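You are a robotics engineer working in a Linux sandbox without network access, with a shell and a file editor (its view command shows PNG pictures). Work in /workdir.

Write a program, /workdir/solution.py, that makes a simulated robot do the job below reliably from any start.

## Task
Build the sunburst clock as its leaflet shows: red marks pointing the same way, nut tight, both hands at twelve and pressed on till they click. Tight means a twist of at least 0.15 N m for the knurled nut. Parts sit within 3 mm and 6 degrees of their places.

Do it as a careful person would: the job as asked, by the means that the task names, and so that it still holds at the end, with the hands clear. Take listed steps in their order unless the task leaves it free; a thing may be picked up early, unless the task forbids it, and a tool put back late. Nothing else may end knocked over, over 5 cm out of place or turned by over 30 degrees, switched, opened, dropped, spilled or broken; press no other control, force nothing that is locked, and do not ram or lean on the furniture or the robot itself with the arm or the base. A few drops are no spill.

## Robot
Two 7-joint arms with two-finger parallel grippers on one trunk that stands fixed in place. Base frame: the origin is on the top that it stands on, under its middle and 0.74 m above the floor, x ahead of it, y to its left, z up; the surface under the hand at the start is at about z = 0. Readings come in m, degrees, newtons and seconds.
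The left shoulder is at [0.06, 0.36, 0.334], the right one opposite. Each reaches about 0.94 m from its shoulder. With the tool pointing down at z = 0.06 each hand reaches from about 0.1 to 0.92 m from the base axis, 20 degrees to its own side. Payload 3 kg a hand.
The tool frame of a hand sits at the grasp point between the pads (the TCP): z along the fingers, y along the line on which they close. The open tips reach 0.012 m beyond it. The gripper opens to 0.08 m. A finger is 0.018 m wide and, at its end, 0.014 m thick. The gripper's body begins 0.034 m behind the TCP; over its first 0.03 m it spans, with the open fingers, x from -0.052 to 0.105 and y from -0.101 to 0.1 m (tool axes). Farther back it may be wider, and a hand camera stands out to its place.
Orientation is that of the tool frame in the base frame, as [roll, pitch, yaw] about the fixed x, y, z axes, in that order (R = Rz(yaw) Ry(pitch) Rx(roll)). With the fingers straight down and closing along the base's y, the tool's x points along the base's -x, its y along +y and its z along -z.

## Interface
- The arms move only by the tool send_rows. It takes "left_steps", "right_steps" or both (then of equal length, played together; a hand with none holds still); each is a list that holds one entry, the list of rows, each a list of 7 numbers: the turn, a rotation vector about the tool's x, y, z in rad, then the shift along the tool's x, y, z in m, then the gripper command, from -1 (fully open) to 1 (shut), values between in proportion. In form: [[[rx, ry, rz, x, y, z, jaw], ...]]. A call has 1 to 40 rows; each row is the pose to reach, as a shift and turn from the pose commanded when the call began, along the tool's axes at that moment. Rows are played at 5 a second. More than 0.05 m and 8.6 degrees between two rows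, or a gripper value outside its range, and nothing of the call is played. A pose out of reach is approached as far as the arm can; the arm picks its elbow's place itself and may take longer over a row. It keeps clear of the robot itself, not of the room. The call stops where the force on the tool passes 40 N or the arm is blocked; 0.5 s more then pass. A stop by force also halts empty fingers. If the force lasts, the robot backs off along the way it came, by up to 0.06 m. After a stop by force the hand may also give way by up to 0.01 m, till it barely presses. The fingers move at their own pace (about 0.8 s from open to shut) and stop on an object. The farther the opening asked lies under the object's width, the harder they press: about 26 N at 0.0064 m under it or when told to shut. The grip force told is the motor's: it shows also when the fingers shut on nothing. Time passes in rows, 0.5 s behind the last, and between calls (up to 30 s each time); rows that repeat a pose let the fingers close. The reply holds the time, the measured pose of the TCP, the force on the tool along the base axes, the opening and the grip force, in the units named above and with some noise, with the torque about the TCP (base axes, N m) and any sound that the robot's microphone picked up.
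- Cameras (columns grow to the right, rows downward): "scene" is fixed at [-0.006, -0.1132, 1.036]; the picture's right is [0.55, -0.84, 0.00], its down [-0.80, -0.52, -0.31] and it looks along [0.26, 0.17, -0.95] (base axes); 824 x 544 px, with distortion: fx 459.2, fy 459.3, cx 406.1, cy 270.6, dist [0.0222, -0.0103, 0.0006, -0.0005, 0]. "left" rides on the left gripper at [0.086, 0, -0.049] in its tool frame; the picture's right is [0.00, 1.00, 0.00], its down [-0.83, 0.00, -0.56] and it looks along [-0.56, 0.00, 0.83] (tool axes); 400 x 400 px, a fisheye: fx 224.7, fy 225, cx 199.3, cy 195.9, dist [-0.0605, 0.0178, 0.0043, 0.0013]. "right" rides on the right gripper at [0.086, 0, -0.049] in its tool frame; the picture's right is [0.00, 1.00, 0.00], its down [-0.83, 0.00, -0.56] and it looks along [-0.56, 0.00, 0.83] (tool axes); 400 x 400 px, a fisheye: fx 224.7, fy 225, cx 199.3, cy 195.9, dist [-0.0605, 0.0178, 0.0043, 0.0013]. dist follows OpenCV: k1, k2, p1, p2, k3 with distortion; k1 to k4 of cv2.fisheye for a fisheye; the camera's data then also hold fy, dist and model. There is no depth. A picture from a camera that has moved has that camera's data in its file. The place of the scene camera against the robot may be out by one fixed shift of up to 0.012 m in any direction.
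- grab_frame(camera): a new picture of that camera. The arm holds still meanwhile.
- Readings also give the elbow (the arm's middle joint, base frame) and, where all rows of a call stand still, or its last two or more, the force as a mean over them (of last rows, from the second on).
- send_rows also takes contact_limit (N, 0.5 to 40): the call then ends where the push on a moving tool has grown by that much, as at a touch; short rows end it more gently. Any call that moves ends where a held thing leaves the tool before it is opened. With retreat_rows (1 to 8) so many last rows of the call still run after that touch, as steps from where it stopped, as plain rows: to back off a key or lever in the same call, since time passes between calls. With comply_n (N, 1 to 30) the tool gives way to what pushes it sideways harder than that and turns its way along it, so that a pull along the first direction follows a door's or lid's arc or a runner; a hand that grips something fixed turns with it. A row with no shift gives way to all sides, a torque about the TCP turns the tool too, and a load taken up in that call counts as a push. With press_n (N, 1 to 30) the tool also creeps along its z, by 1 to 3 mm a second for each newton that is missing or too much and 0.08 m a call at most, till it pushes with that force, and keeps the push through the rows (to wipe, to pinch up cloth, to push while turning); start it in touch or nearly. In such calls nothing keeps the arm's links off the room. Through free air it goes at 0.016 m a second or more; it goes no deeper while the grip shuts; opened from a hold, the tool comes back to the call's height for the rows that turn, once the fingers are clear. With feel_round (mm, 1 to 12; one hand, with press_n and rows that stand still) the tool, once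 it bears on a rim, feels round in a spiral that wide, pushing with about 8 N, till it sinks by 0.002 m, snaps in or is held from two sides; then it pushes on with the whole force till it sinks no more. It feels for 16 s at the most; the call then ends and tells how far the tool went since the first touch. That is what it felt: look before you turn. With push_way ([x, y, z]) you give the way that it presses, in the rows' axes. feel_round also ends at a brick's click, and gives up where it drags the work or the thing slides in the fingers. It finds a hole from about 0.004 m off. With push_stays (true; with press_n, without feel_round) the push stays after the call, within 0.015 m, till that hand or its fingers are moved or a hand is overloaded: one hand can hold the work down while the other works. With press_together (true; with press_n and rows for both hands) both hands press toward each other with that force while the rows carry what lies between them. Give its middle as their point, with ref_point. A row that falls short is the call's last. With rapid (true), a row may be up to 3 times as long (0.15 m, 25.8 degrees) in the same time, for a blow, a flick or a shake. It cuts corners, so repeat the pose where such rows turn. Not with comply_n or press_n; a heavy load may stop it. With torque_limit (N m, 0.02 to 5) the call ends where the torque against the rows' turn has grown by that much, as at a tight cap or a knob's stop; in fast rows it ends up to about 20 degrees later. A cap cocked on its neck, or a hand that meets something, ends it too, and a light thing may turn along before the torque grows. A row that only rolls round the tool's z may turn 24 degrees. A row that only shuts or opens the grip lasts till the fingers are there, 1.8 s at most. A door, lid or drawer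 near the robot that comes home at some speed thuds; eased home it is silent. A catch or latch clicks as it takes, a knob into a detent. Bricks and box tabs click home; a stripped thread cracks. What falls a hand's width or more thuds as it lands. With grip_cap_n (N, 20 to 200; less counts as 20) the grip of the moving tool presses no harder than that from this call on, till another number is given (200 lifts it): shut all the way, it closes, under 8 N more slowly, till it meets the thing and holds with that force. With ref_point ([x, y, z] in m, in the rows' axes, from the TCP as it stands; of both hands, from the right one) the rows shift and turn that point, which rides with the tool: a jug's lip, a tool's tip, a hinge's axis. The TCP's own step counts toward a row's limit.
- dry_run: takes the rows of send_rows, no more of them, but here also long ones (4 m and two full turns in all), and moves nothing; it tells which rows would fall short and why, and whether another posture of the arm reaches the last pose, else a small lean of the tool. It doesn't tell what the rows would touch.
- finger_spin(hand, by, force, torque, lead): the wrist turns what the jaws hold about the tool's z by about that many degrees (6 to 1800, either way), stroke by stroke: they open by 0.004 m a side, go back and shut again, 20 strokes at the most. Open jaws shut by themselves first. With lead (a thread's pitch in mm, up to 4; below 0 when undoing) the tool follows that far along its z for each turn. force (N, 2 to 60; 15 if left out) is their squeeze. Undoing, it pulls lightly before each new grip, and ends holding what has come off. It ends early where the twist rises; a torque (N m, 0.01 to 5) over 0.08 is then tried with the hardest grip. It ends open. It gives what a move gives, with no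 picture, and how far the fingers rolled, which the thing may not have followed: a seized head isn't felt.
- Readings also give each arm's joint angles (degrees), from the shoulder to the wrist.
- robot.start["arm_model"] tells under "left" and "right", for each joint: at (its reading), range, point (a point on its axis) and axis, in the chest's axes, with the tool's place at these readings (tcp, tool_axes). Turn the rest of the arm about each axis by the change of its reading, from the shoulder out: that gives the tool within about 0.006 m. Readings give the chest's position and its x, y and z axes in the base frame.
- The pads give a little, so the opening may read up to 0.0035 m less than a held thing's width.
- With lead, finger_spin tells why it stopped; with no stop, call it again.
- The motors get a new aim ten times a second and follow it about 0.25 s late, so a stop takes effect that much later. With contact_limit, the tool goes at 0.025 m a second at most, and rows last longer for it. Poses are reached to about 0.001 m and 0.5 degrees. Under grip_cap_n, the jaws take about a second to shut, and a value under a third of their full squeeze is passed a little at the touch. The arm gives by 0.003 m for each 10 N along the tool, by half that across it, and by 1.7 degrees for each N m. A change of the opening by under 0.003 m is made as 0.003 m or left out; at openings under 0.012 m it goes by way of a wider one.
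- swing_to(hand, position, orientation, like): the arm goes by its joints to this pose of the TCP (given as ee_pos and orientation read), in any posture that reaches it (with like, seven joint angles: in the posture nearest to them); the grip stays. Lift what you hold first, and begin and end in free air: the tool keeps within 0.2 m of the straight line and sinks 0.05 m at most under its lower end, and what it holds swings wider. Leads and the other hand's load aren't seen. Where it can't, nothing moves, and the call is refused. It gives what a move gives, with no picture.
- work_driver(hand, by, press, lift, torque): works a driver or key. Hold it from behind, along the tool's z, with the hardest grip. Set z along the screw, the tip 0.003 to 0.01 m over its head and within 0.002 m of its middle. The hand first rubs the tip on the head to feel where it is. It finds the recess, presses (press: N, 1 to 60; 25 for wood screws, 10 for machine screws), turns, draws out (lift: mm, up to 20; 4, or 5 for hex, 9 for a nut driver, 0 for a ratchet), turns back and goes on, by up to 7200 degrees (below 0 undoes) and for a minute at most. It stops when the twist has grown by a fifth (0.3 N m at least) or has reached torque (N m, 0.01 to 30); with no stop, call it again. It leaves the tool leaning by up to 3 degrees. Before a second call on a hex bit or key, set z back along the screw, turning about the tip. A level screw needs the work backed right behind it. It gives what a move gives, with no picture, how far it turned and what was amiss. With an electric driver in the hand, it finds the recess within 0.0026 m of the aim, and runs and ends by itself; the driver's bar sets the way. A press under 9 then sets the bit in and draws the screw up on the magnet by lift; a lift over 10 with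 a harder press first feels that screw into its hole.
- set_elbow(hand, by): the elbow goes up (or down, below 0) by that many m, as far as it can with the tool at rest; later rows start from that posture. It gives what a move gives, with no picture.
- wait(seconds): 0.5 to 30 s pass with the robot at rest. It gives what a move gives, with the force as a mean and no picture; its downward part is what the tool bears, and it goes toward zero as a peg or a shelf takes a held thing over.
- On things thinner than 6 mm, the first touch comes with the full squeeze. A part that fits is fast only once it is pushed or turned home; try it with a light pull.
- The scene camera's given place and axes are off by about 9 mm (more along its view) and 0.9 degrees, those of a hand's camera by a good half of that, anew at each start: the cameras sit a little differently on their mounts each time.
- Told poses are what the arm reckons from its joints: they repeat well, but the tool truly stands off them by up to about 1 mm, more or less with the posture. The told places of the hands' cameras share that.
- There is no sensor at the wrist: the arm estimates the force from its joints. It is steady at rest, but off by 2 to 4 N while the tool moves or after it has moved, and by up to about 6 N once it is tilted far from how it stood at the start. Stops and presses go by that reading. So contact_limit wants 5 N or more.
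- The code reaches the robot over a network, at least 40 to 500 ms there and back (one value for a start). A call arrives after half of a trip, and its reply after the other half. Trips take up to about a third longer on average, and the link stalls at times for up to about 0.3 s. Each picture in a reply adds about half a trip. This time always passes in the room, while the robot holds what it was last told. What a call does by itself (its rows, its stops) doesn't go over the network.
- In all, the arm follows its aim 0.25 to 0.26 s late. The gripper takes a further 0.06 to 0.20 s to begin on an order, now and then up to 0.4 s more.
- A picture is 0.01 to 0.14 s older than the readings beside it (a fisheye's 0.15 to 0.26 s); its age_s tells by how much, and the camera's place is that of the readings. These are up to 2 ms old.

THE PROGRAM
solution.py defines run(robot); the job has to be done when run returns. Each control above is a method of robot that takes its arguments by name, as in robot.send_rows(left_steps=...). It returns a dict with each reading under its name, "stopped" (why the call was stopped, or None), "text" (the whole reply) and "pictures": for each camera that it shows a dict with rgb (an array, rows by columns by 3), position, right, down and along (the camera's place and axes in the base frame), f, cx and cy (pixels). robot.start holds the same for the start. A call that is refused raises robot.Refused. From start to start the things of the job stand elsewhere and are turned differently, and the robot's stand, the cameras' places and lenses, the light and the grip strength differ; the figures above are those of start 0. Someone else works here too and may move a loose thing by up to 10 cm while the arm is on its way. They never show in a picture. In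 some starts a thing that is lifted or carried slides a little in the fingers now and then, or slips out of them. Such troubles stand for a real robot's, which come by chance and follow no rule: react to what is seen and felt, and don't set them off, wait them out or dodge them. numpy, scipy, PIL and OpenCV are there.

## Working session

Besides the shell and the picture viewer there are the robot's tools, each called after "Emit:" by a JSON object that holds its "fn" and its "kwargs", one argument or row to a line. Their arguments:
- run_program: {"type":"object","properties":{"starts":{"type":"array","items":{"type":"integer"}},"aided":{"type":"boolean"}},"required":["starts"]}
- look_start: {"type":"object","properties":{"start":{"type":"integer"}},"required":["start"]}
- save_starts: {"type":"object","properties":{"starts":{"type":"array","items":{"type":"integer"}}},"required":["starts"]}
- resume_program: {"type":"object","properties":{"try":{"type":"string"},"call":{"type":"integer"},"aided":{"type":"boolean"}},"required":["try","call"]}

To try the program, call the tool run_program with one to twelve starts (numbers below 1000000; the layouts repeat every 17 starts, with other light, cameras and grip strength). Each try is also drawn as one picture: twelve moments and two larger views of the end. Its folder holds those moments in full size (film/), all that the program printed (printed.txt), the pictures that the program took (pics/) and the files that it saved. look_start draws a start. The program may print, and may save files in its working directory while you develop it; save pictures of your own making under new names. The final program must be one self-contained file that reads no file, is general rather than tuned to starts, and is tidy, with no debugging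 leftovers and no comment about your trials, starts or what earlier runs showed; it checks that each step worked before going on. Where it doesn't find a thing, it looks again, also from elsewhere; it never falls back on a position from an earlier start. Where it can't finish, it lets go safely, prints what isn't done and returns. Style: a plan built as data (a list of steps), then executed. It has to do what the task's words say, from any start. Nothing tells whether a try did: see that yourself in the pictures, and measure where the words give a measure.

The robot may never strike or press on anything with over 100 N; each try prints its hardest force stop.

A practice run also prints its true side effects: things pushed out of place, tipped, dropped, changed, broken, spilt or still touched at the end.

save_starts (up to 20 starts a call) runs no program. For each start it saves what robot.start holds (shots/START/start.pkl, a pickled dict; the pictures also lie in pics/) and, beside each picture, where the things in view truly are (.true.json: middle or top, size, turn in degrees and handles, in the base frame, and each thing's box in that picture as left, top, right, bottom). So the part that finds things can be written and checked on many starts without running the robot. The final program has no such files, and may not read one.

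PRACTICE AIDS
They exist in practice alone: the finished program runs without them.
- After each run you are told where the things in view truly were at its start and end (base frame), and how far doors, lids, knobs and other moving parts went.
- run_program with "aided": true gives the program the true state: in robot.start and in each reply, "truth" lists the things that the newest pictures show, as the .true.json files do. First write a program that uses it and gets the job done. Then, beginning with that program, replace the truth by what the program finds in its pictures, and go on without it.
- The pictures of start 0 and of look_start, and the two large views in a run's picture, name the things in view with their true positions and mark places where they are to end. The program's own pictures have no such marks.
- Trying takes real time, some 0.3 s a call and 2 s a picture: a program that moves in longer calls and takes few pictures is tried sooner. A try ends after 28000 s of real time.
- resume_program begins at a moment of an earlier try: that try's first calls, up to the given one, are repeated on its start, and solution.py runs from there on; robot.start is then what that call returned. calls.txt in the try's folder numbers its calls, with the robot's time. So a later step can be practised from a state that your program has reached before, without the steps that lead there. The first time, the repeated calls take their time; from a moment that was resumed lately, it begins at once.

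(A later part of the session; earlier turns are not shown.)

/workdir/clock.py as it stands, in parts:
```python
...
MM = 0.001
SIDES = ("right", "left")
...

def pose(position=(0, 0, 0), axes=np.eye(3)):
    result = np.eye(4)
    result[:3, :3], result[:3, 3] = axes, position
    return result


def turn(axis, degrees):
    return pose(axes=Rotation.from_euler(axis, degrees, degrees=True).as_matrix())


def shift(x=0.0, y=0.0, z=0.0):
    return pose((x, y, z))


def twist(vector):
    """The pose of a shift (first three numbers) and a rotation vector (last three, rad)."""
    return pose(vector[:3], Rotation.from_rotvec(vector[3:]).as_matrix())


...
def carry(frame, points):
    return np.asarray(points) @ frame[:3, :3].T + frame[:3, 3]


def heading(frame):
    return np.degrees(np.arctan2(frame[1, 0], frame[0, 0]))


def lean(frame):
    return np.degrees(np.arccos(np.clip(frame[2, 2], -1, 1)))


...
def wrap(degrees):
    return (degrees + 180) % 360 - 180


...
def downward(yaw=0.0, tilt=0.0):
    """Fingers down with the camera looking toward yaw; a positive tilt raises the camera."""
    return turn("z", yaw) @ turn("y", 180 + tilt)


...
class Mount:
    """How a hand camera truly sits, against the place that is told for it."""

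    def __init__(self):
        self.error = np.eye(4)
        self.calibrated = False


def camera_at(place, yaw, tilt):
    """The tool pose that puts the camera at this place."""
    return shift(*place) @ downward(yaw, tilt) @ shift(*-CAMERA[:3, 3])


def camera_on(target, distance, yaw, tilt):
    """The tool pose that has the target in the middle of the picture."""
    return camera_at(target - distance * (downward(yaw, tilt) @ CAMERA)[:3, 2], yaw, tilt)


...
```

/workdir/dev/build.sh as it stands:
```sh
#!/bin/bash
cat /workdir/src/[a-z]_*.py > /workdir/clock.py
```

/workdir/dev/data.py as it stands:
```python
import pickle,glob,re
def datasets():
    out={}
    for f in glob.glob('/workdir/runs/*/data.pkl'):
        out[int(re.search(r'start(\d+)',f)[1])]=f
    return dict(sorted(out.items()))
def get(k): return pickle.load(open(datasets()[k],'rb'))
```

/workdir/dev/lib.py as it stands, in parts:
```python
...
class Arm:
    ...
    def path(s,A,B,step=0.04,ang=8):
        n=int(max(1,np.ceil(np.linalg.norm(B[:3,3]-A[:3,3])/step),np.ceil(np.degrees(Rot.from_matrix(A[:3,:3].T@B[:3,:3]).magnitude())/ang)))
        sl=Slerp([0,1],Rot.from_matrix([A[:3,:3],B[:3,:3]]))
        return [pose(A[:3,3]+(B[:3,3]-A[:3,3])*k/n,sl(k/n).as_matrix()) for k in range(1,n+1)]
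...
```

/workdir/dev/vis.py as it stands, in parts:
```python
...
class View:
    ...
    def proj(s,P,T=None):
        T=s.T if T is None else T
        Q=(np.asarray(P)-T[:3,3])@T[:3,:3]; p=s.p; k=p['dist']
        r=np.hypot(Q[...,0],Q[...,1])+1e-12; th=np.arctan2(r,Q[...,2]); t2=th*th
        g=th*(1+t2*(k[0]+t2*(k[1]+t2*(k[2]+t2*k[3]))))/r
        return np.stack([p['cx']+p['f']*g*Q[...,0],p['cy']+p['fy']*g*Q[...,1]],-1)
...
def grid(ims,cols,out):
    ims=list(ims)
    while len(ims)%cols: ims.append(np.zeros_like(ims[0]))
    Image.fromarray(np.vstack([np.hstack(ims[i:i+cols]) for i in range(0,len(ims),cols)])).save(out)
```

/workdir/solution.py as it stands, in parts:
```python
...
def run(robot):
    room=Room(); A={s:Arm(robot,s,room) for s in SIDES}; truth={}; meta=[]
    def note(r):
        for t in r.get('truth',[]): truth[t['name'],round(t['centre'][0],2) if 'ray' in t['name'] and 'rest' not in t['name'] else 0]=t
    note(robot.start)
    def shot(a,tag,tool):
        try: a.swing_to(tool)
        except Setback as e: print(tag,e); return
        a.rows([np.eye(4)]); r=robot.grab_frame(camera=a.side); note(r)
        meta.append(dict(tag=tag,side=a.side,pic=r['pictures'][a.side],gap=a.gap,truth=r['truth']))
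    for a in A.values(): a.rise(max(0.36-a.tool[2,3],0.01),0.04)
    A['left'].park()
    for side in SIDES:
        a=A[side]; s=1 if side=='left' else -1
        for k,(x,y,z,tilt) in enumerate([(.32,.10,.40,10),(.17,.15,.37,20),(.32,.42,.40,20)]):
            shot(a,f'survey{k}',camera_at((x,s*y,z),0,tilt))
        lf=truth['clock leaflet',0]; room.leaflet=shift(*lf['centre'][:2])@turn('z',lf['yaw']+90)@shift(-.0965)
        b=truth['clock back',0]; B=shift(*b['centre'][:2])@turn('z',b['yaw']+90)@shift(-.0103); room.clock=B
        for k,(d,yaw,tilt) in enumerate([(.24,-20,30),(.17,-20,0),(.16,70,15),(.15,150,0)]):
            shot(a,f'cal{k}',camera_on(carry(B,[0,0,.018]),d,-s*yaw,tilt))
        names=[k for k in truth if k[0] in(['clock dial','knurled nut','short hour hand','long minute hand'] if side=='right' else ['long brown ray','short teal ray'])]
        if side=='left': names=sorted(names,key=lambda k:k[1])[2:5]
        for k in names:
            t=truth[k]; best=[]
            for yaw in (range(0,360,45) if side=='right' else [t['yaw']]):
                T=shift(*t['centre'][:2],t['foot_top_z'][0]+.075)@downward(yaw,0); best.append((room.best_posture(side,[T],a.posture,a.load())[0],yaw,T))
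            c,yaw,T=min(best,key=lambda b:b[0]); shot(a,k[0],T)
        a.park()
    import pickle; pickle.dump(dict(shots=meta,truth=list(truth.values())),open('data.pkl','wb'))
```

View /workdir/dev/v.png

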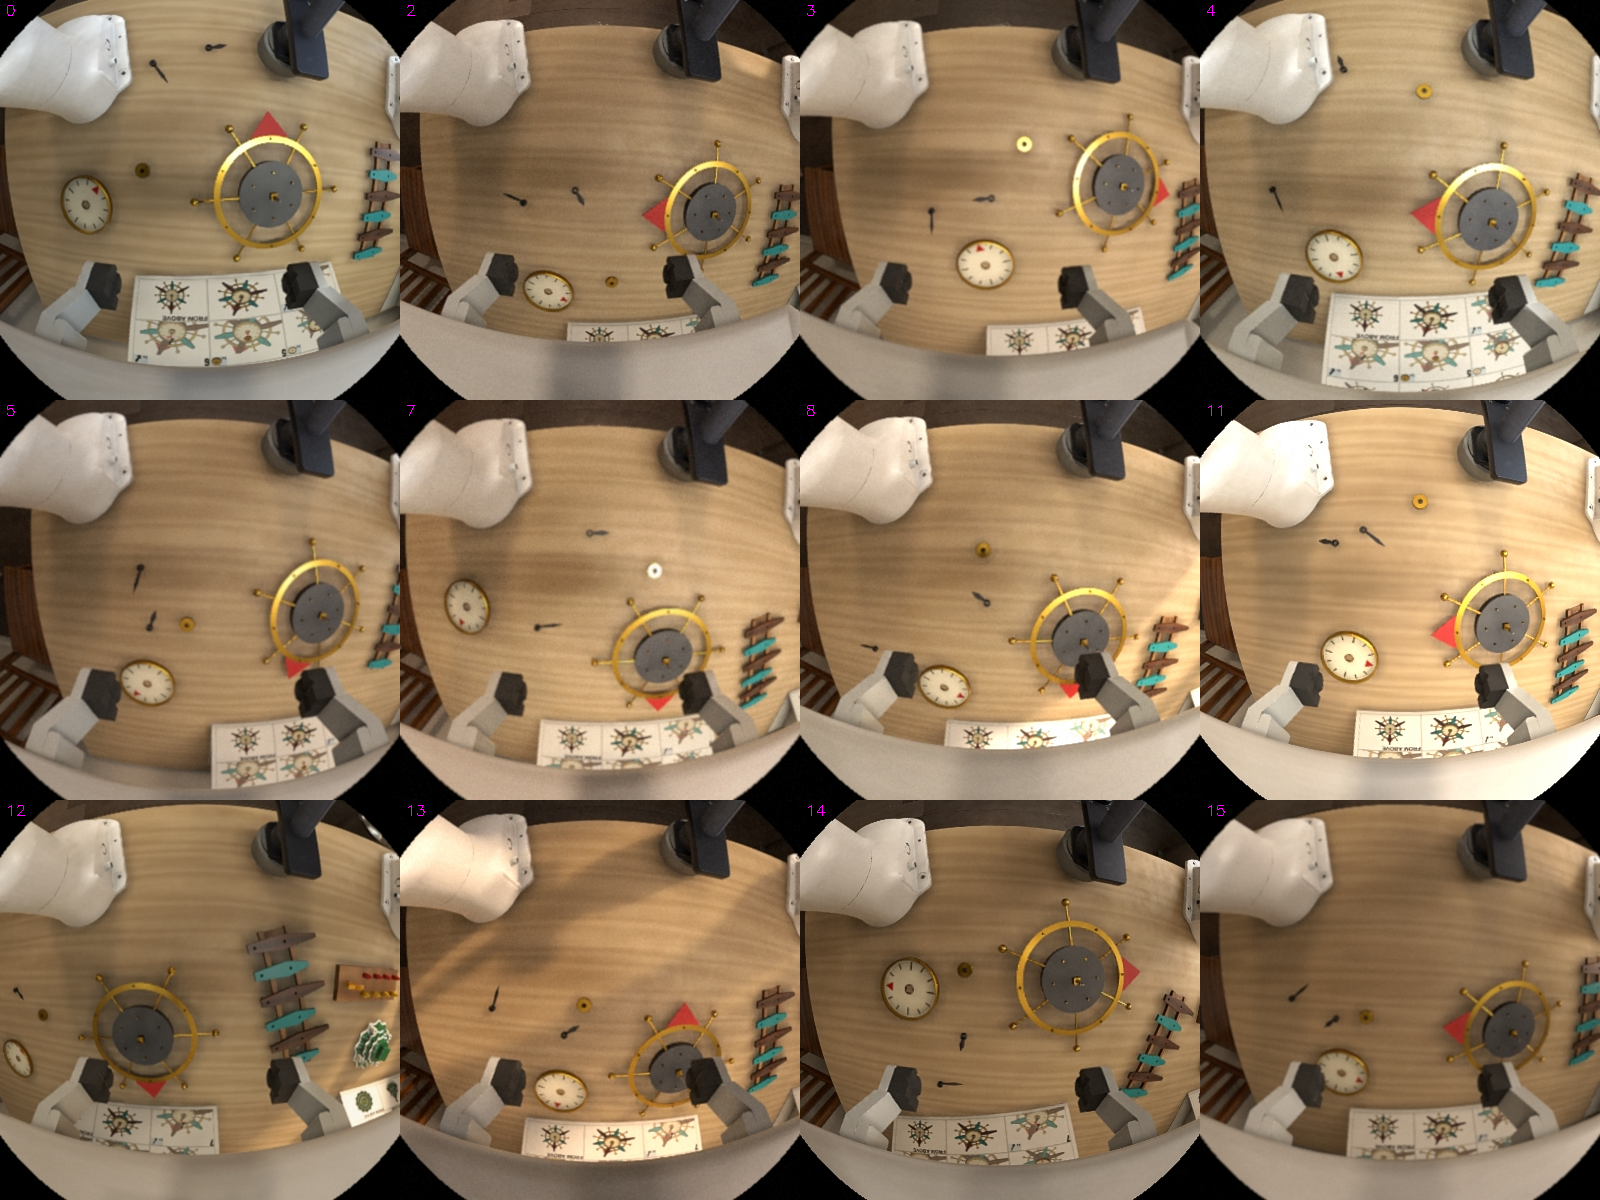

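View /workdir/dev/v2.png

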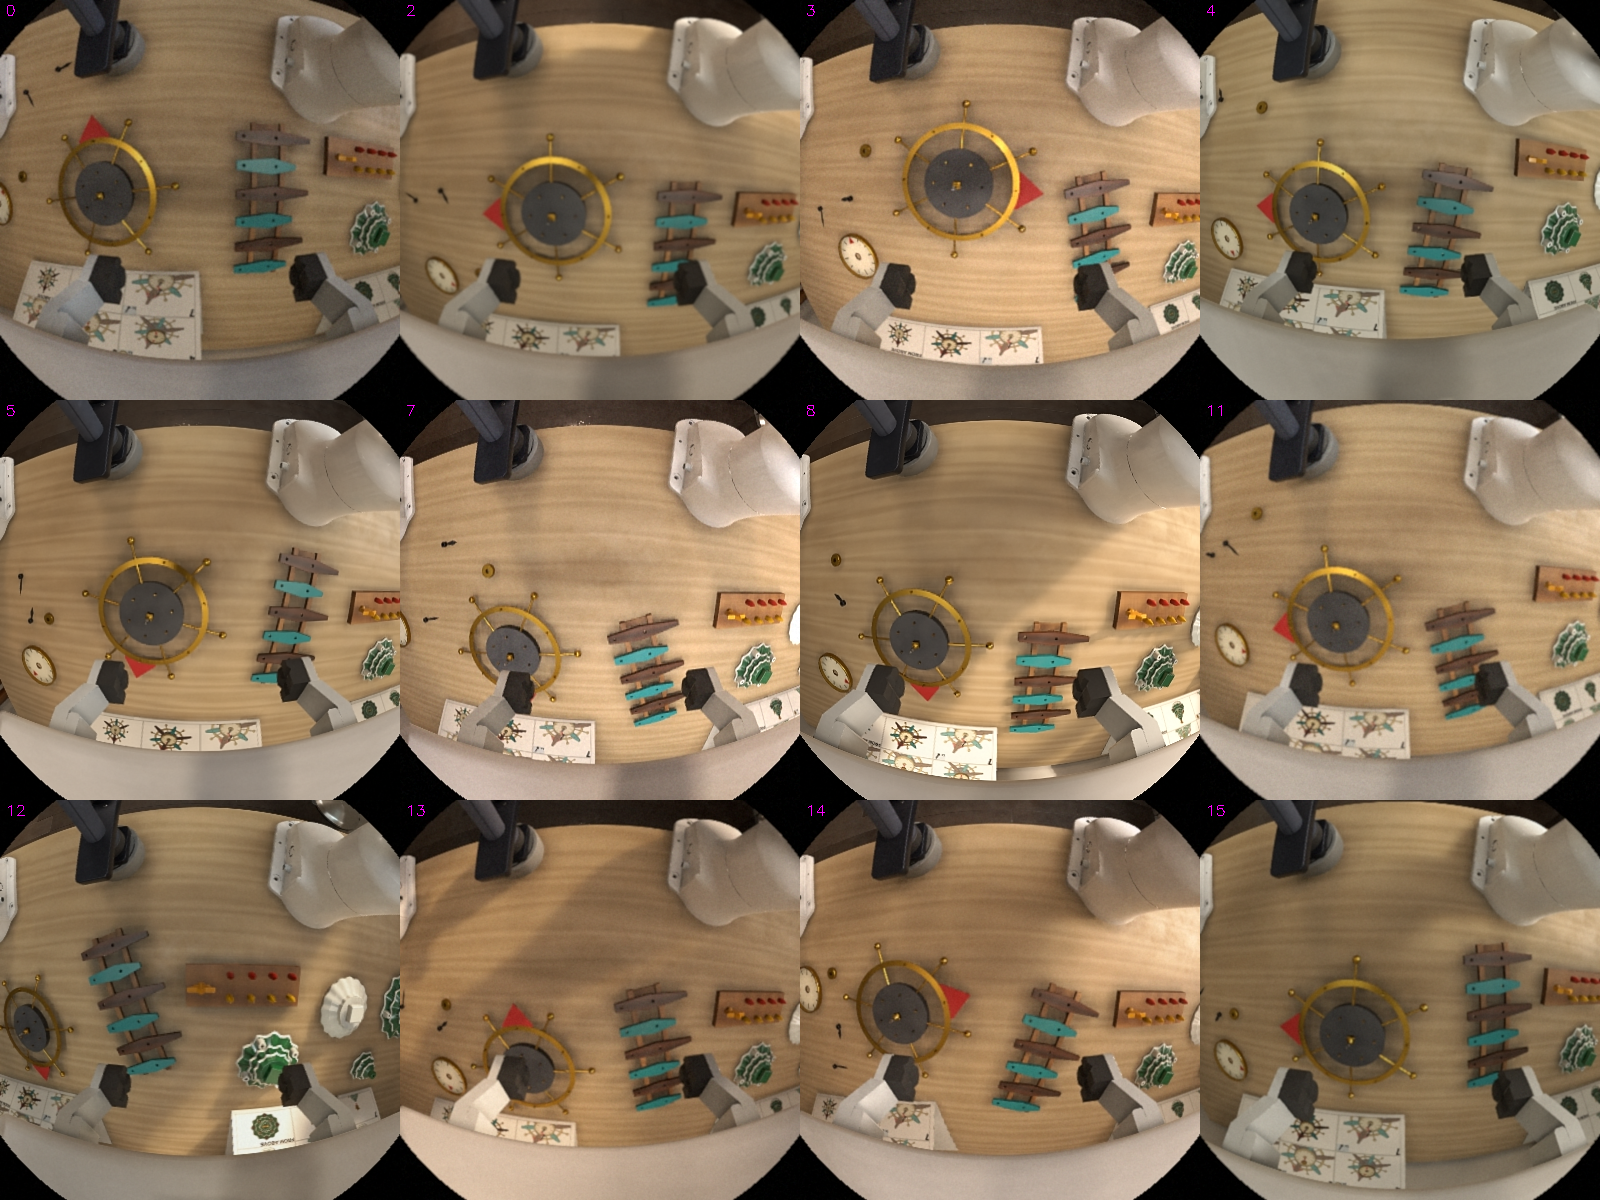

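```bash
cd /workdir; python - <<'E'
import sys; sys.path.insert(0,'dev')
from vis import *; from data import *
R={'knurled nut':[],'short hour hand':[],'long minute hand':[]}
for k in datasets():
    d=get(k)
    for s in d['shots']:
        if s['tag'] in R:
            t=[t for t in d['truth'] if t['name']==s['tag']][0]; v=View(s['pic']); u=v.proj(np.array(t['centre'])).round().astype(int)
            im=cv2.resize(s['pic']['rgb'][u[1]-50:u[1]+50,u[0]-50:u[0]+50],(260,260),interpolation=cv2.INTER_CUBIC); cv2.putText(im,f"{k}",(5,15),0,.5,(255,0,255),1); R[s['tag']].append(im)
grid(R['knurled nut']+R['short hour hand']+R['long minute hand'][:8],6,'dev/v.png')
E
```

```text
(no output)
```

View /workdir/dev/v.png

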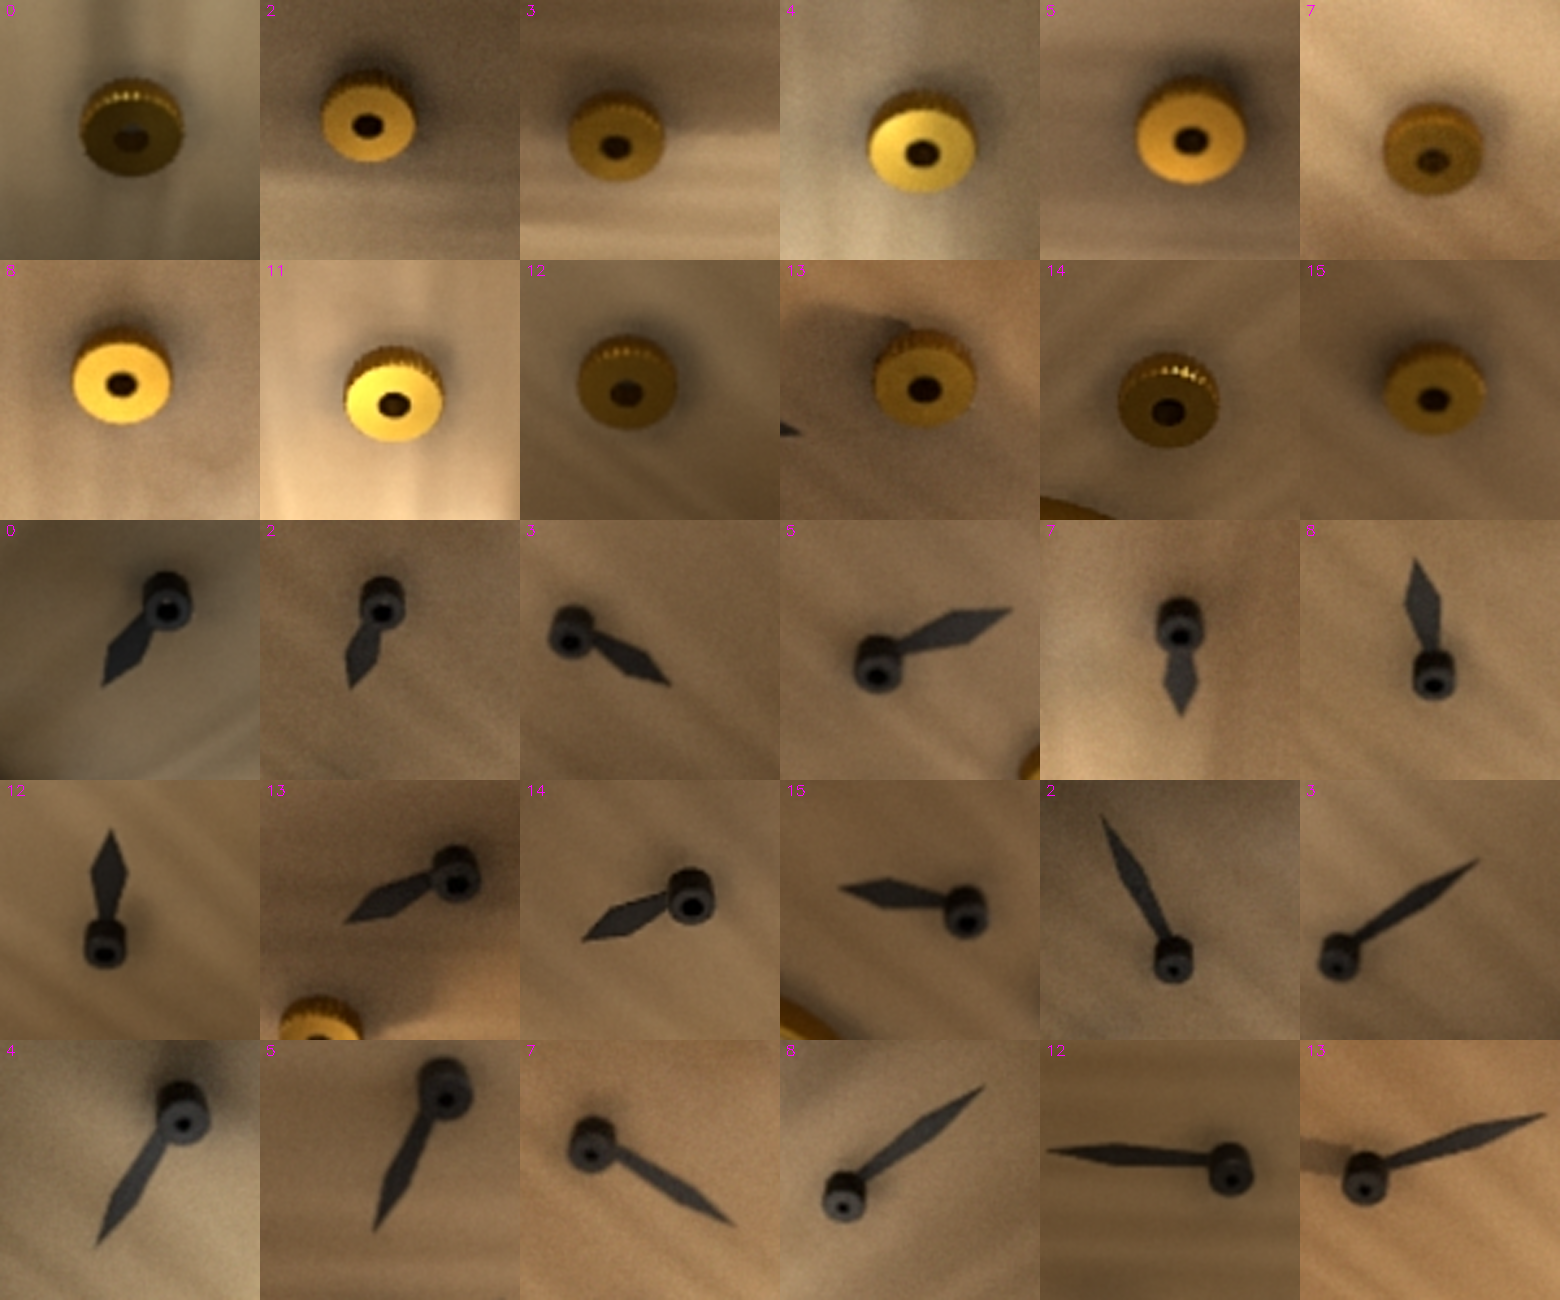

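```bash
cd /workdir; cat > src/b_shapes.py <<'E'
# ---------------------------------------------------------------- the parts' shapes

# Weights on log(red, green, blue) that are higher inside an outline than outside it.
TONES = {"gold": (0.4, 0.4, -0.8), "red": (1.0, -1.0, 0.0), "teal": (-0.9, 0.7, 0.2),
         "brown": (0.75, -1.9, 0.9), "grey": (-1.0, -0.2, 0.9), "dark": (-0.4, -0.3, -0.1),
         "paper": (-0.9, 0.0, 1.4)}
ALWAYS, NEAR, FAR = 0, 1, -1
CELL = 0.5 * MM

# Short pieces of outline, three points each, with the inside on their left.
Edges = namedtuple("Edges", "points tangents bulge facing tone")


def circle(radius, x=0.0, y=0.0):
    angles = np.linspace(0, 2 * np.pi, 181)
    return np.c_[x + radius * np.cos(angles), y + radius * np.sin(angles)]


def mirrored(*half):
    """A closed outline from its left half, given from the front to the rear."""
    left = np.array(half, float)
    return np.vstack([left, left[::-1] * [1, -1], left[:1]])


def spun(outline, degrees):
    return np.asarray(outline, float) @ turn("z", degrees)[:2, :2].T


class Shape:
    """A part's outlines and heights, drawn in mm. Its x axis is the way that it points."""

    def __init__(self, name, pitch, reach, symmetry=1):
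        self.name, self.pitch, self.symmetry = name, pitch, symmetry
        self.reach = reach * MM
        self.edges = None
        self.tops = np.zeros((int(2 * self.reach / CELL) + 1,) * 2, np.float32)
        self.corners = np.zeros((0, 3))

    def line(self, path, z, tone, facing=ALWAYS, bulge=0.0):
        path = np.c_[np.asarray(path, float), np.broadcast_to(z, len(path))]
        lengths = np.r_[0, norm(np.diff(path, axis=0), axis=1).cumsum()]
        count = max(round(lengths[-1] / self.pitch), 10 if (path[0] == path[-1]).all() else 2)
        marks = (np.arange(3 * count) + 0.5) / (3 * count) * lengths[-1]

        def along(where):
            return np.stack([np.interp(where, lengths, axis) for axis in path.T], 1).reshape(count, 3, 3)

        tangents = along(marks + lengths[-1] / count / 6) - along(marks - lengths[-1] / count / 6)
        tangents /= norm(tangents, axis=2, keepdims=True)
        keep = (tangents[:, 0] * tangents[:, 2]).sum(1) > 0.85
        new = Edges(along(marks)[keep] * MM, tangents[keep],
                    *(np.full(keep.sum(), value) for value in (bulge * MM, facing, tone)))
        self.edges = new if self.edges is None else Edges(*map(np.concatenate, zip(self.edges, new)))

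    def fill(self, outline, top):
        cells = (np.asarray(outline) * MM + self.reach) / CELL
        cv2.fillPoly(self.tops, [np.round(cells * 16).astype(np.int32)], top * MM, shift=4)
        self.corners = np.vstack([self.corners, np.c_[outline, np.zeros(len(outline))][::1 + len(outline) // 12] * MM])

    def prism(self, outline, bottom, top, tone):
        self.line(outline, top, tone, FAR)
        self.line(outline, bottom, tone, NEAR)
        self.fill(outline, top)

    def top_at(self, points):
        cells = np.round((points[..., :2] + self.reach) / CELL).astype(int).clip(0, len(self.tops) - 1)
        return self.tops[cells[..., 1], cells[..., 0]]

    def hides(self, points, eye):
        """Which of these points, given in the part's frame, lie behind it when seen from the eye."""
        sight = (eye - points) / np.maximum(eye[2] - points[:, 2:], 1e-3)
        low = np.maximum(-points[:, 2:], 0) + 0.6 * MM
        rises = low + np.linspace(0, 1, 24) ** 1.5 * np.maximum(self.tops.max() - points[:, 2:] - low, 0)
        probes = points[:, None] + sight[:, None] * rises[..., None]
        return (probes[..., 2] < self.top_at(probes)).any(1)


def back_shape():
    shape = Shape("clock back", 5, 146)
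    shape.line(circle(58), 18, "grey", FAR)
    for outline in (circle(100), circle(90)[::-1]):
        shape.line(outline, 18, "gold", FAR)
        shape.line(outline, 16, "gold", NEAR)
    for way in (1, -1):
        shape.line([(140, 1.5 * way), (100, 31 * way)][::way], 18, "red")
    shape.fill(mirrored((142, 0), (100, 31)), 18)
    for angle in range(30, 360, 60):
        shape.line(spun(circle(0.01, 130), angle), 16, "gold", bulge=6)
        shape.fill(spun(circle(6, 130), angle), 22)
        for span, way in product(((62, 87), (103, 122)), (1, -1)):
            shape.line(spun([(x, 0) for x in span[::way]], angle), 16, "gold", bulge=1.5)
    for radius, top in ((58, 18), (7, 28), (4, 38), (2.5, 48), (1.5, 56)):
        shape.fill(circle(radius), top)
    return shape


def ray_shape(name, tip, tone):
    """Its origin is at its widest place."""
    shape = Shape(name, 4, 76)
    shape.prism(mirrored((tip, 4.5), (0, 13.3), (-60, 7.5)), 0, 8, tone)
    for x in (-48, 7):
        shape.line(circle(2.7, x), 8, "dark")
    return shape


def dial_shape():
    shape = Shape("dial", 4, 60)
    shape.line(circle(55), 11, "gold", FAR, bulge=2)
    shape.line(circle(57), 0, "gold", NEAR)
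    shape.line(circle(53)[::-1], 3, "gold", NEAR)
    shape.line(mirrored((49.5, 0), (34, 8.3)), 3, "red")
    for angle, way in product(range(30, 360, 30), (1, -1)):
        shape.line(spun([(40, -way), (49, -way)][::way], angle), 3, "dark")
    shape.fill(circle(57), 13)
    shape.fill(circle(53), 3)
    return shape


def nut_shape():
    shape = Shape("nut", 3, 16, symmetry=360)
    shape.prism(circle(13), 0, 9, "gold")
    shape.line(circle(4.2), 9, "dark")
    return shape


def hand_shape(name, tip, waist, root, hole):
    shape = Shape(name, 2, 52)
    blade = mirrored((tip, 0), waist, (6, root))
    for side in (blade[:3], blade[3:6]):
        shape.line(side, 0.5, "dark")
    shape.fill(blade, 1)
    shape.prism(np.roll(circle(6)[:-1], -12, 0)[:157], 0, 9, "dark")
    shape.line(circle(hole), 9, "dark")
    return shape


def leaflet_shape():
    """Its origin is the middle of its foot, and it leans along x."""
    shape = Shape("leaflet", 12, 215)
    shape.line([(0, 210), (0, -210)], 0, "paper")
    run = 1 / np.tan(np.radians(LEAFLET_SLOPE))
    for way in (1, -1):
        heights = np.array([4.0, 100])[::way]
        shape.line([(z * run, -210 * way) for z in heights], heights, "paper")
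    return shape


LEAFLET_WIDTH, LEAFLET_HEIGHT, LEAFLET_SLOPE = 0.42, 0.265, 62.0
BACK, DIAL, NUT, LEAFLET = back_shape(), dial_shape(), nut_shape(), leaflet_shape()
BROWN_RAY = ray_shape("long brown ray", 72, "brown")
TEAL_RAY = ray_shape("short teal ray", 44, "teal")
HOUR_HAND = hand_shape("hour hand", 34, (21, 4.6), 2.6, 2.65)
MINUTE_HAND = hand_shape("minute hand", 49, (31, 3.3), 1.8, 1.65)


class Thing:
    """A part and where it is."""

    def __init__(self, shape, where, quality=1.0):
        self.shape, self.pose, self.quality = shape, where, quality


E
cat > src/c_view.py <<'E'
# ---------------------------------------------------------------- pictures

CAMERA = pose((0.086, 0, -0.049), np.array([[0, -0.8267, -0.5626], [1, 0, 0], [0, -0.5626, 0.8267]]))
PICTURE_RADIUS = 226


class Mount:
    """How a hand camera truly sits, against the place that is told for it."""

    def __init__(self):
        self.error = np.eye(4)
        self.calibrated = False


def camera_at(place, yaw, tilt):
    """The tool pose that puts the camera at this place."""
    return shift(*place) @ downward(yaw, tilt) @ shift(*-CAMERA[:3, 3])


def camera_on(target, distance, yaw, tilt):
    """The tool pose that has the target in the middle of the picture."""
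    return camera_at(target - distance * (downward(yaw, tilt) @ CAMERA)[:3, 2], yaw, tilt)


def unit(vectors):
    return vectors / np.maximum(norm(vectors, axis=-1, keepdims=True), 1e-12)


def log_colour(colours):
    return np.log(np.maximum(colours, 0) + 10)


def gripper_boxes(gap):
    """Lowest and highest corners, in the tool's frame, of the boxes that cover the gripper."""
    boxes = [[(-0.05, -0.11, -0.2), (0.031, 0.11, -0.033)]]
    for way, (wide, thick, low, high) in product((1, -1), ((0.01, 0.016, -0.02, 0.0125), (0.012, 0.03, -0.04, -0.01))):
        boxes.append(np.sort([(-wide, way * (gap / 2 + 0.001), low), (wide, way * (gap / 2 + thick), high)], 0))
    return np.array(boxes)


class View:
    """One picture of a hand camera."""

    def __init__(self, picture, mount, gap):
        self.mount, self.gap = mount, gap
        axes = np.stack([picture["right"], picture["down"], picture["along"]], 1)
        self.told = pose(picture["position"], Rotation.from_matrix(axes).as_matrix())
        self.tool = self.told @ inv(CAMERA)
        self.image = cv2.GaussianBlur(np.asarray(picture["rgb"], np.float32), (0, 0), 0.6)
        self.centre = np.array([picture["cx"], picture["cy"]])
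        self.focal = np.array([picture["f"], picture["fy"]])
        self.lens = [*picture["dist"][3::-1], 1.0]

    @property
    def camera(self):
        return self.told @ self.mount.error

    def pixels(self, points, camera=None):
        local = carry(inv(self.camera if camera is None else camera), points)
        angle = np.arctan2(norm(local[..., :2], axis=-1), local[..., 2])
        return self.centre + self.focal * unit(local[..., :2]) * (angle * np.polyval(self.lens, angle ** 2))[..., None]

    def colours(self, pixels):
        """The colours at a two-dimensional array of pixels."""
        return cv2.remap(self.image, pixels.astype(np.float32), None, cv2.INTER_CUBIC)

    def shows(self, points):
        """Which points lie within the picture and not behind the gripper."""
        pixels = self.pixels(points)
        seen = ((pixels > 4) & (pixels < np.array(self.image.shape[1::-1]) - 5)).all(-1)
        seen &= norm(pixels - self.centre, axis=-1) < PICTURE_RADIUS
        eye = carry(inv(self.tool), self.camera[:3, 3])
        sight = carry(inv(self.tool), points) - eye + 1e-9
        doubt = 0.0 if self.mount.calibrated else 0.006
        for low, high in gripper_boxes(self.gap):
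            a, b = (low - doubt - eye) / sight, (high + doubt - eye) / sight
            seen &= np.minimum(a, b).max(-1).clip(0) > np.maximum(a, b).min(-1).clip(None, 1)
        return seen


# ---------------------------------------------------------------- fitting an outline

PROFILE_STEP = 0.25
WEAKEST_EDGE = 0.07

# Outline points in the part's frame, where each was seen, and the picture's normal there.
Matches = namedtuple("Matches", "points pixels normals found")


def match_edges(view, shape, where, reach, covers):
    """Looks for each visible piece of the outline within reach pixels of where it should be."""
    edges, eye = shape.edges, carry(inv(where), view.camera[:3, 3])
    outward = unit(np.cross(edges.tangents, eye - edges.points))
    points = edges.points + outward * edges.bulge[:, None, None]
    wall = np.cross(edges.tangents[:, 1], (0, 0, 1))
    keep = edges.facing * (wall * (eye - points[:, 1])).sum(1) >= 0
    keep &= ~shape.hides(points[:, 1] + wall * 0.8 * MM, eye)
    for side in (-1, 1):
        probes = carry(where, points[:, 1 + side] + outward[:, 1] * (side + 0.5) * 0.6 * MM)
        keep &= view.shows(probes)
        for cover in covers:
            keep &= ~cover.shape.hides(carry(inv(cover.pose), probes), carry(inv(cover.pose), view.camera[:3, 3]))
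    points, count = points[keep], keep.sum()
    if not count:
        return Matches(np.zeros((0, 3)), np.zeros((0, 2)), np.zeros((0, 2)), np.zeros(0, bool))

    pixels = view.pixels(carry(where, points))
    along = unit(view.pixels(carry(where, points + 1e-5 * edges.tangents[keep])) - pixels)
    normals = np.stack([-along[..., 1], along[..., 0]], -1)
    offsets = np.arange(-reach - 2.5, reach + 2.6, PROFILE_STEP)
    profiles = view.colours((pixels[:, :, None] + normals[:, :, None] * offsets[:, None]).reshape(3 * count, -1, 2))
    profiles = profiles.reshape(count, 3, -1, 3).mean(1)

    rows, logs = np.arange(count), log_colour(profiles)
    tones = np.array([TONES[tone] for tone in edges.tone[keep]])
    steps = np.einsum("nkc,nc->nk", logs[:, 5:-15] - logs[:, 15:-5], tones)
    best = (steps * np.exp(-0.4 * (offsets[10:-10] / reach) ** 2)).argmax(1)
    near = profiles[rows[:, None], best[:, None] + np.arange(21)]
    slopes = np.einsum("nkc,nc->nk", near[:, :-6] - near[:, 6:], near[:, 5] - near[:, 15])
    peak = slopes[:, 1:-1].argmax(1) + 1
    a, b, c = (slopes[rows, peak + k] for k in (-1, 0, 1))
    offset = offsets[best + peak + 3] + PROFILE_STEP * np.clip((a - c) / np.minimum(a - 2 * b + c, -1e-6) / 2, -1, 1)
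    found = (steps[rows, best] > WEAKEST_EDGE) & (b >= a) & (b >= c)
    return Matches(points[:, 1], pixels[:, 1] + normals[:, 1] * offset[:, None], normals[:, 1], found)


def misfit(view, matches, where, camera=None):
    """How many pixels each edge that was found lies off the outline."""
    off = view.pixels(carry(where, matches.points), camera) - matches.pixels
    return (off * matches.normals).sum(1)[matches.found]


def settle(residuals, spread, start, scale):
    """Robust least squares for numbers that are expected within spread of zero."""
    x = np.array(start, float)
    for _ in range(4):
        off = residuals(x)
        rates = np.stack([residuals(x + 1e-6 * step) - off for step in np.eye(len(x))], 1) / 1e-6
        weighted = rates.T / (scale ** 2 + off ** 2) / 2
        x -= np.linalg.solve(weighted @ rates + np.diag(spread ** -2.0), weighted @ off + x / spread ** 2)
    return x


def leeway(across, up, tilt, spin):
    """How far a pose may be off: across and up in mm, tilt and spin in degrees."""
    return np.r_[np.array([across, across, up]) * MM, np.radians([tilt, tilt, spin])]


def fit(shape, views, guess, spread, reach=4.0, covers=lambda view, where: (), carrier=lambda view: np.eye(4)):
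    """The part near a guessed pose; its quality is the share of its visible outline that was found."""
    x = np.zeros(6)
    for span in [r for r in (12.0, 8.0, 6.0, 4.0, 3.0, 2.0, 1.5, 1.5) if r <= reach]:
        places = [carrier(view) @ guess for view in views]
        matches = [match_edges(view, shape, place @ twist(x), span, covers(view, place @ twist(x)))
                   for view, place in zip(views, places)]

        def residuals(change):
            moved = twist(change)
            return np.concatenate([misfit(v, m, p @ moved) for v, m, p in zip(views, matches, places)])

        x = settle(residuals, spread, x, span / 4)
    visible = sum(len(m.found) for m in matches)
    quality = (abs(residuals(x)) < 0.8).sum() / max(visible, len(shape.edges.bulge) / 6)
    thing = Thing(shape, guess @ twist(x), quality)
    thing.matches = matches
    return thing


# ---------------------------------------------------------------- searching the table

DIRECTIONS = 16
ROSE = np.array([(np.cos(a), np.sin(a)) for a in np.arange(DIRECTIONS) * 2 * np.pi / DIRECTIONS], np.float32)


def edge_evidence(view, grid, z, tone, facing, cell):
    """For each direction, how much each place on the plane at height z looks like such an edge."""
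    points = np.dstack([grid, np.full(grid.shape[:2], z)])
    pixels = view.pixels(points)
    shade = cv2.GaussianBlur(log_colour(view.colours(pixels)) @ np.float32(TONES[tone]), (0, 0), 0.8)
    slope = -np.dstack(np.gradient(shade))
    stretch = 1 / np.maximum(norm(np.gradient(pixels, axis=0), axis=2), 0.3).clip(None, 1)
    size = norm(slope, axis=2) + 1e-6
    strength = np.clip(size * stretch / 0.04 - 0.4, 0, 1)
    agreement = np.clip((slope @ ROSE.T) / size[..., None] * 5 - 3.8, 0, 1) * strength[..., None]
    agreement = cv2.blur(cv2.dilate(agreement.astype(np.float32), np.ones((3, 3))), (3, 3))
    seen = view.shows(points)[..., None] & (facing * ((view.camera[:2, 3] - grid) @ ROSE.T) >= 0)
    return np.moveaxis((agreement - 0.35) * seen, -1, 0).astype(np.float32)


def search(shape, views, centre, extent, z, cell, count, headings=None):
    """The likeliest poses of a part that lies flat at height z, within extent of the centre."""
    edges = shape.edges
    pick = np.linspace(0, len(edges.bulge) - 1, min(len(edges.bulge), 160)).astype(int)
    outward = unit(np.cross(edges.tangents[pick, 1], (0, 0, 1)))
    points = edges.points[pick, 1] + outward * edges.bulge[pick, None]
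    layers = list(zip(np.round(points[:, 2] / (2 * cell)) * 2 * cell + z, edges.tone[pick], edges.facing[pick]))
    radius = norm(points[:, :2], axis=1).max()
    border, size = int(radius / cell) + 2, (np.broadcast_to(extent, 2) / cell).astype(int)
    grid = np.dstack(np.meshgrid(*(c + np.arange(-n - border, n + border + 1) * cell
                                   for c, n in zip(centre, size)), indexing="ij"))
    evidence = {layer: sum(edge_evidence(view, grid, *layer, cell) for view in views) for layer in set(layers)}
    best, best_heading = np.full(2 * size + 1, -np.inf), np.zeros(2 * size + 1)
    for angle in np.arange(*(headings or (0, 360 / shape.symmetry)), np.degrees(2 * cell / radius)):
        cells = np.round(spun(points[:, :2], angle) / cell).astype(int) + border
        ways = (spun(outward[:, :2], angle) @ ROSE.T).argmax(1)
        score = np.zeros(best.shape, np.float32)
        for layer, (i, j), way in zip(layers, cells, ways):
            score += evidence[layer][way, i:i + best.shape[0], j:j + best.shape[1]]
        best_heading[score > best] = angle
        best = np.maximum(best, score)
    peaks = np.argwhere((best > 0) & (best == cv2.dilate(best, np.ones((9, 9)))))
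    peaks = peaks[np.argsort(-best[tuple(peaks.T)])][:count]
    return [shift(*grid[i + border, j + border], z) @ turn("z", best_heading[i, j]) for i, j in peaks]


E
sed -i '/^LEAFLET_WIDTH, LEAFLET_HEIGHT/d' src/d_kin.py; sed -i '/^from scipy import fft/d' src/a_geom.py; dev/build.sh
cat > dev/pv.py <<'E'
import sys,time; sys.path[:0]=['/workdir','/workdir/dev']
from clock import *
from data import *
from PIL import Image
np.set_printoptions(precision=2,suppress=True,linewidth=200)
def grid(ims,cols,out='/workdir/dev/v.png'):
    ims=list(ims)
    while len(ims)%cols: ims.append(np.zeros_like(ims[0]))
    Image.fromarray(np.vstack([np.hstack(ims[i:i+cols]) for i in range(0,len(ims),cols)])).save(out)
def true_pose(t):
    n=t['name']; c=t['centre']; z=t['foot_top_z'][0]
    if 'ray' in n and 'rest' not in n: return shift(c[0],c[1],z)@turn('z',t['yaw'])@shift(-.006 if 'brown' in n else .008)
    off={'clock back':-.0103,'short hour hand':-.014,'long minute hand':-.0215,'clock leaflet':-.0965}.get(n,0)
    return shift(c[0],c[1],z)@turn('z',t['yaw']+90)@shift(off)
SH={'clock back':BACK,'short hour hand':HOUR_HAND,'long minute hand':MINUTE_HAND,'clock leaflet':LEAFLET,'clock dial':DIAL,'knurled nut':NUT,'long brown ray':BROWN_RAY,'short teal ray':TEAL_RAY}
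def views(d,mounts=None):
    mounts=mounts or {s:Mount() for s in SIDES}; out=[]
    for s in d['shots']:
        v=View(s['pic'],mounts[s['side']],s['gap']); v.tag=s['tag']; v.side=s['side']; v.truth=s['truth']; v.raw=s['pic']['rgb']; out.append(v)
    return out
def tr(v,name,d=None):
    L=[t for t in v.truth if t['name']==name] or ([t for t in d['truth'] if t['name']==name] if d else [])
    return [true_pose(t) for t in L]
def err(A,B):
    return np.r_[(A[:3,3]-B[:3,3])*1e3,wrap(heading(A)-heading(B)),lean(A)]
def overlay(v,m,where,s=2,crop=None,size=None):
    im=cv2.resize(getattr(v,'raw',np.clip(v.image,0,255).astype(np.uint8)),None,fx=s,fy=s,interpolation=cv2.INTER_CUBIC)
    px=v.pixels(carry(where,m.points)); r=((px-m.pixels)*m.normals).sum(1)
    for p,q,f,e in zip(px,m.pixels,m.found,r):
        col=(0,255,0) if f and abs(e)<.8 else (255,0,255) if f else (0,80,255)
        cv2.circle(im,tuple(np.round((p+.5)*s-.5).astype(int)),1,col,-1)
        if f and abs(e)>=.8: cv2.line(im,tuple(np.round((p+.5)*s-.5).astype(int)),tuple(np.round((q+.5)*s-.5).astype(int)),col,1)
    if crop:
        c=((px.max(0)+px.min(0))/2*s).astype(int) if len(px) else np.array([200*s]*2); h=crop*s//2
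        im=np.pad(im,((h,h),(h,h),(0,0)))[c[1]:c[1]+2*h,c[0]:c[0]+2*h].copy()
    return im
E
cat > dev/t1.py <<'E'
from pv import *
for k in [0,7,13]:
    d=get(k); ims=[]
    for v in views(d):
        if not v.tag.startswith(('survey0','survey1','cal')): continue
        t0=time.time(); T=tr(v,'clock back',d)[0]
        if v.tag.startswith('s'): c=search(BACK,[v],(.32,0),(.22,.35),0,.003,3)
        else: c=search(BACK,[v],T[:2,3],.03,0,.003,1)
        t1=time.time()
        f=max([fit(BACK,[v],g,leeway(6,8,1,3),8) for g in c],key=lambda t:t.quality)
        print(k,v.side,v.tag,err(c[0],T),err(f.pose,T),round(f.quality,2),round(t1-t0,1),round(time.time()-t1,1))
        ims.append(overlay(v,f.matches[0],f.pose))
    if k==0: grid([ims[i] for i in(2,3,10,11)],2)
E
python dev/t1.py
```

```text
0 right survey0 [-3.24 -1.08  0.   -1.1   0.  ] [-3.03 -0.92  0.31 -0.47  0.63] 0.86 1.2 0.1
0 right survey1 [-6.24 -4.08  0.   -1.1   0.  ] [-2.91 -1.47  0.34 -0.57  0.32] 0.83 1.2 0.1
0 right cal0 [-3.   0.   0.  -1.1  0. ] [-2.24 -0.06  1.22 -0.54  0.51] 0.87 0.1 0.1
0 right cal1 [-3.   0.   0.  -1.1  0. ] [-2.46  0.59  0.26 -0.74  0.31] 0.8 0.1 0.1
0 right cal2 [-3.  -3.   0.  -1.1  0. ] [-1.84 -2.06  0.66 -0.53  0.19] 0.83 0.1 0.1
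0 right cal3 [ 3.  -3.   0.  -1.1  0. ] [ 0.68 -2.26 -0.38 -0.26  0.22] 0.73 0.1 0.0
0 left survey0 [-3.24  4.92  0.   -1.1   0.  ] [-3.23  3.73 -2.15  0.11  0.72] 0.91 1.2 0.1
0 left survey1 [-6.24  4.92  0.   -1.1   0.  ] [-3.02  4.25 -1.16 -0.2   0.46] 0.89 1.1 0.1
0 left cal0 [-6.   3.   0.  -1.1  0. ] [-5.95  2.29  2.07 -0.1   0.81] 0.9 0.1 0.1
0 left cal1 [-9.   0.   0.  -1.1  0. ] [-6.17  1.91 -1.36  0.04  0.37] 0.81 0.1 0.1
0 left cal2 [ 3.   6.   0.  -1.1  0. ] [2.4  6.24 0.46 0.08 0.81] 0.84 0.1 0.1
0 left cal3 [ 9.    0.    0.   59.68  0.  ] [ 7.09 -1.6  -1.49 60.09  0.5 ] 0.8 0.1 0.1
7 right survey0 [ 4.29 -1.46  0.   -0.47  0.  ] [ 5.11 -0.22 -2.88 -0.31  0.56] 0.69 1.2 0.1
7 right survey1 [ 1.29 -4.46  0.   -0.47  0.  ] [ 5.04 -1.34 -4.97 -0.3   0.84] 0.83 1.2 0.1
7 right cal0 [ 3.    0.    0.   -0.47  0.  ] [ 3.92 -0.79 -3.39 -0.29  0.41] 0.81 0.1 0.1
7 right cal1 [ 3.    0.    0.   -0.47  0.  ] [ 5.33 -0.1  -0.79 -0.74  0.64] 0.78 0.1 0.1
7 right cal2 [ 0.    6.    0.   -0.47  0.  ] [-0.08  6.73 -2.21 -0.35  0.27] 0.84 0.1 0.1
7 right cal3 [-3.    0.    0.   -0.47  0.  ] [-6.36  2.66 -0.55 -0.4   0.25] 0.68 0.1 0.1
7 left survey0 [ 4.29  4.54  0.   -0.47  0.  ] [ 4.28  1.73 -4.84  0.17  1.2 ] 0.86 1.2 0.1
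7 left survey1 [-1.71  7.54  0.   60.32  0.  ] [ 3.88  3.45 -7.38 60.34  1.12] 0.77 1.1 0.1
7 left cal0 [ 3.    3.    0.   60.32  0.  ] [ 2.27  4.64 -6.54 60.51  0.3 ] 0.86 0.1 0.1
7 left cal1 [ 0.    3.    0.   60.32  0.  ] [ 4.93  6.34 -4.37 60.33  0.39] 0.71 0.1 0.1
7 left cal2 [ 3.   -3.    0.   -0.47  0.  ] [ 4.99 -5.02 -5.81  0.24  0.7 ] 0.82 0.1 0.1
7 left cal3 [-3.   -3.    0.   -0.47  0.  ] [-5.54 -7.48 -3.66  0.2   0.71] 0.78 0.1 0.1
13 right survey0 [-6.29  0.46  0.   -0.64  0.  ] [-4.79  2.12 -1.21 -0.48  0.34] 0.8 1.2 0.1
13 right survey1 [-6.29 -2.54  0.   -0.64  0.  ] [-2.79  1.13 -4.06 -0.75  1.07] 0.84 1.2 0.1
13 right cal0 [-3.    3.    0.   -0.64  0.  ] [-2.56  3.45  0.67 -0.48  0.22] 0.88 0.1 0.1
13 right cal1 [-3.    3.    0.   -0.64  0.  ] [-1.82  3.57 -1.69 -0.55  0.11] 0.76 0.1 0.1
13 right cal2 [-6.   -3.    0.   -0.64  0.  ] [-4.07 -2.69 -0.58 -0.64  0.08] 0.86 0.1 0.1
13 right cal3 [ 3.   -6.    0.   -0.64  0.  ] [ 0.55 -5.47 -1.57 -0.34  0.22] 0.83 0.1 0.1
13 left survey0 [-3.29  3.46  0.   -0.64  0.  ] [ 0.13 -0.19 -8.44 -0.34  0.63] 0.9 1.2 0.1
13 left survey1 [-9.29  3.46  0.   -0.64  0.  ] [  0.     1.09 -11.12   0.09   0.66] 0.9 1.2 0.1
13 left cal0 [-3.    0.    0.   -0.64  0.  ] [-2.43  1.36 -7.69 -0.2   0.33] 0.88 0.1 0.1
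13 left cal1 [-3.    0.    0.   -0.64  0.  ] [ 1.63  2.97 -8.17 -0.22  0.41] 0.83 0.1 0.1
13 left cal2 [ 0.    3.    0.   -0.64  0.  ] [ 2.09  1.04 -8.36  0.03  0.28] 0.84 0.1 0.1
13 left cal3 [ 6.    0.    0.   -0.64  0.  ] [-0.74 -3.05 -8.25 -0.28  0.57] 0.81 0.1 0.1
```

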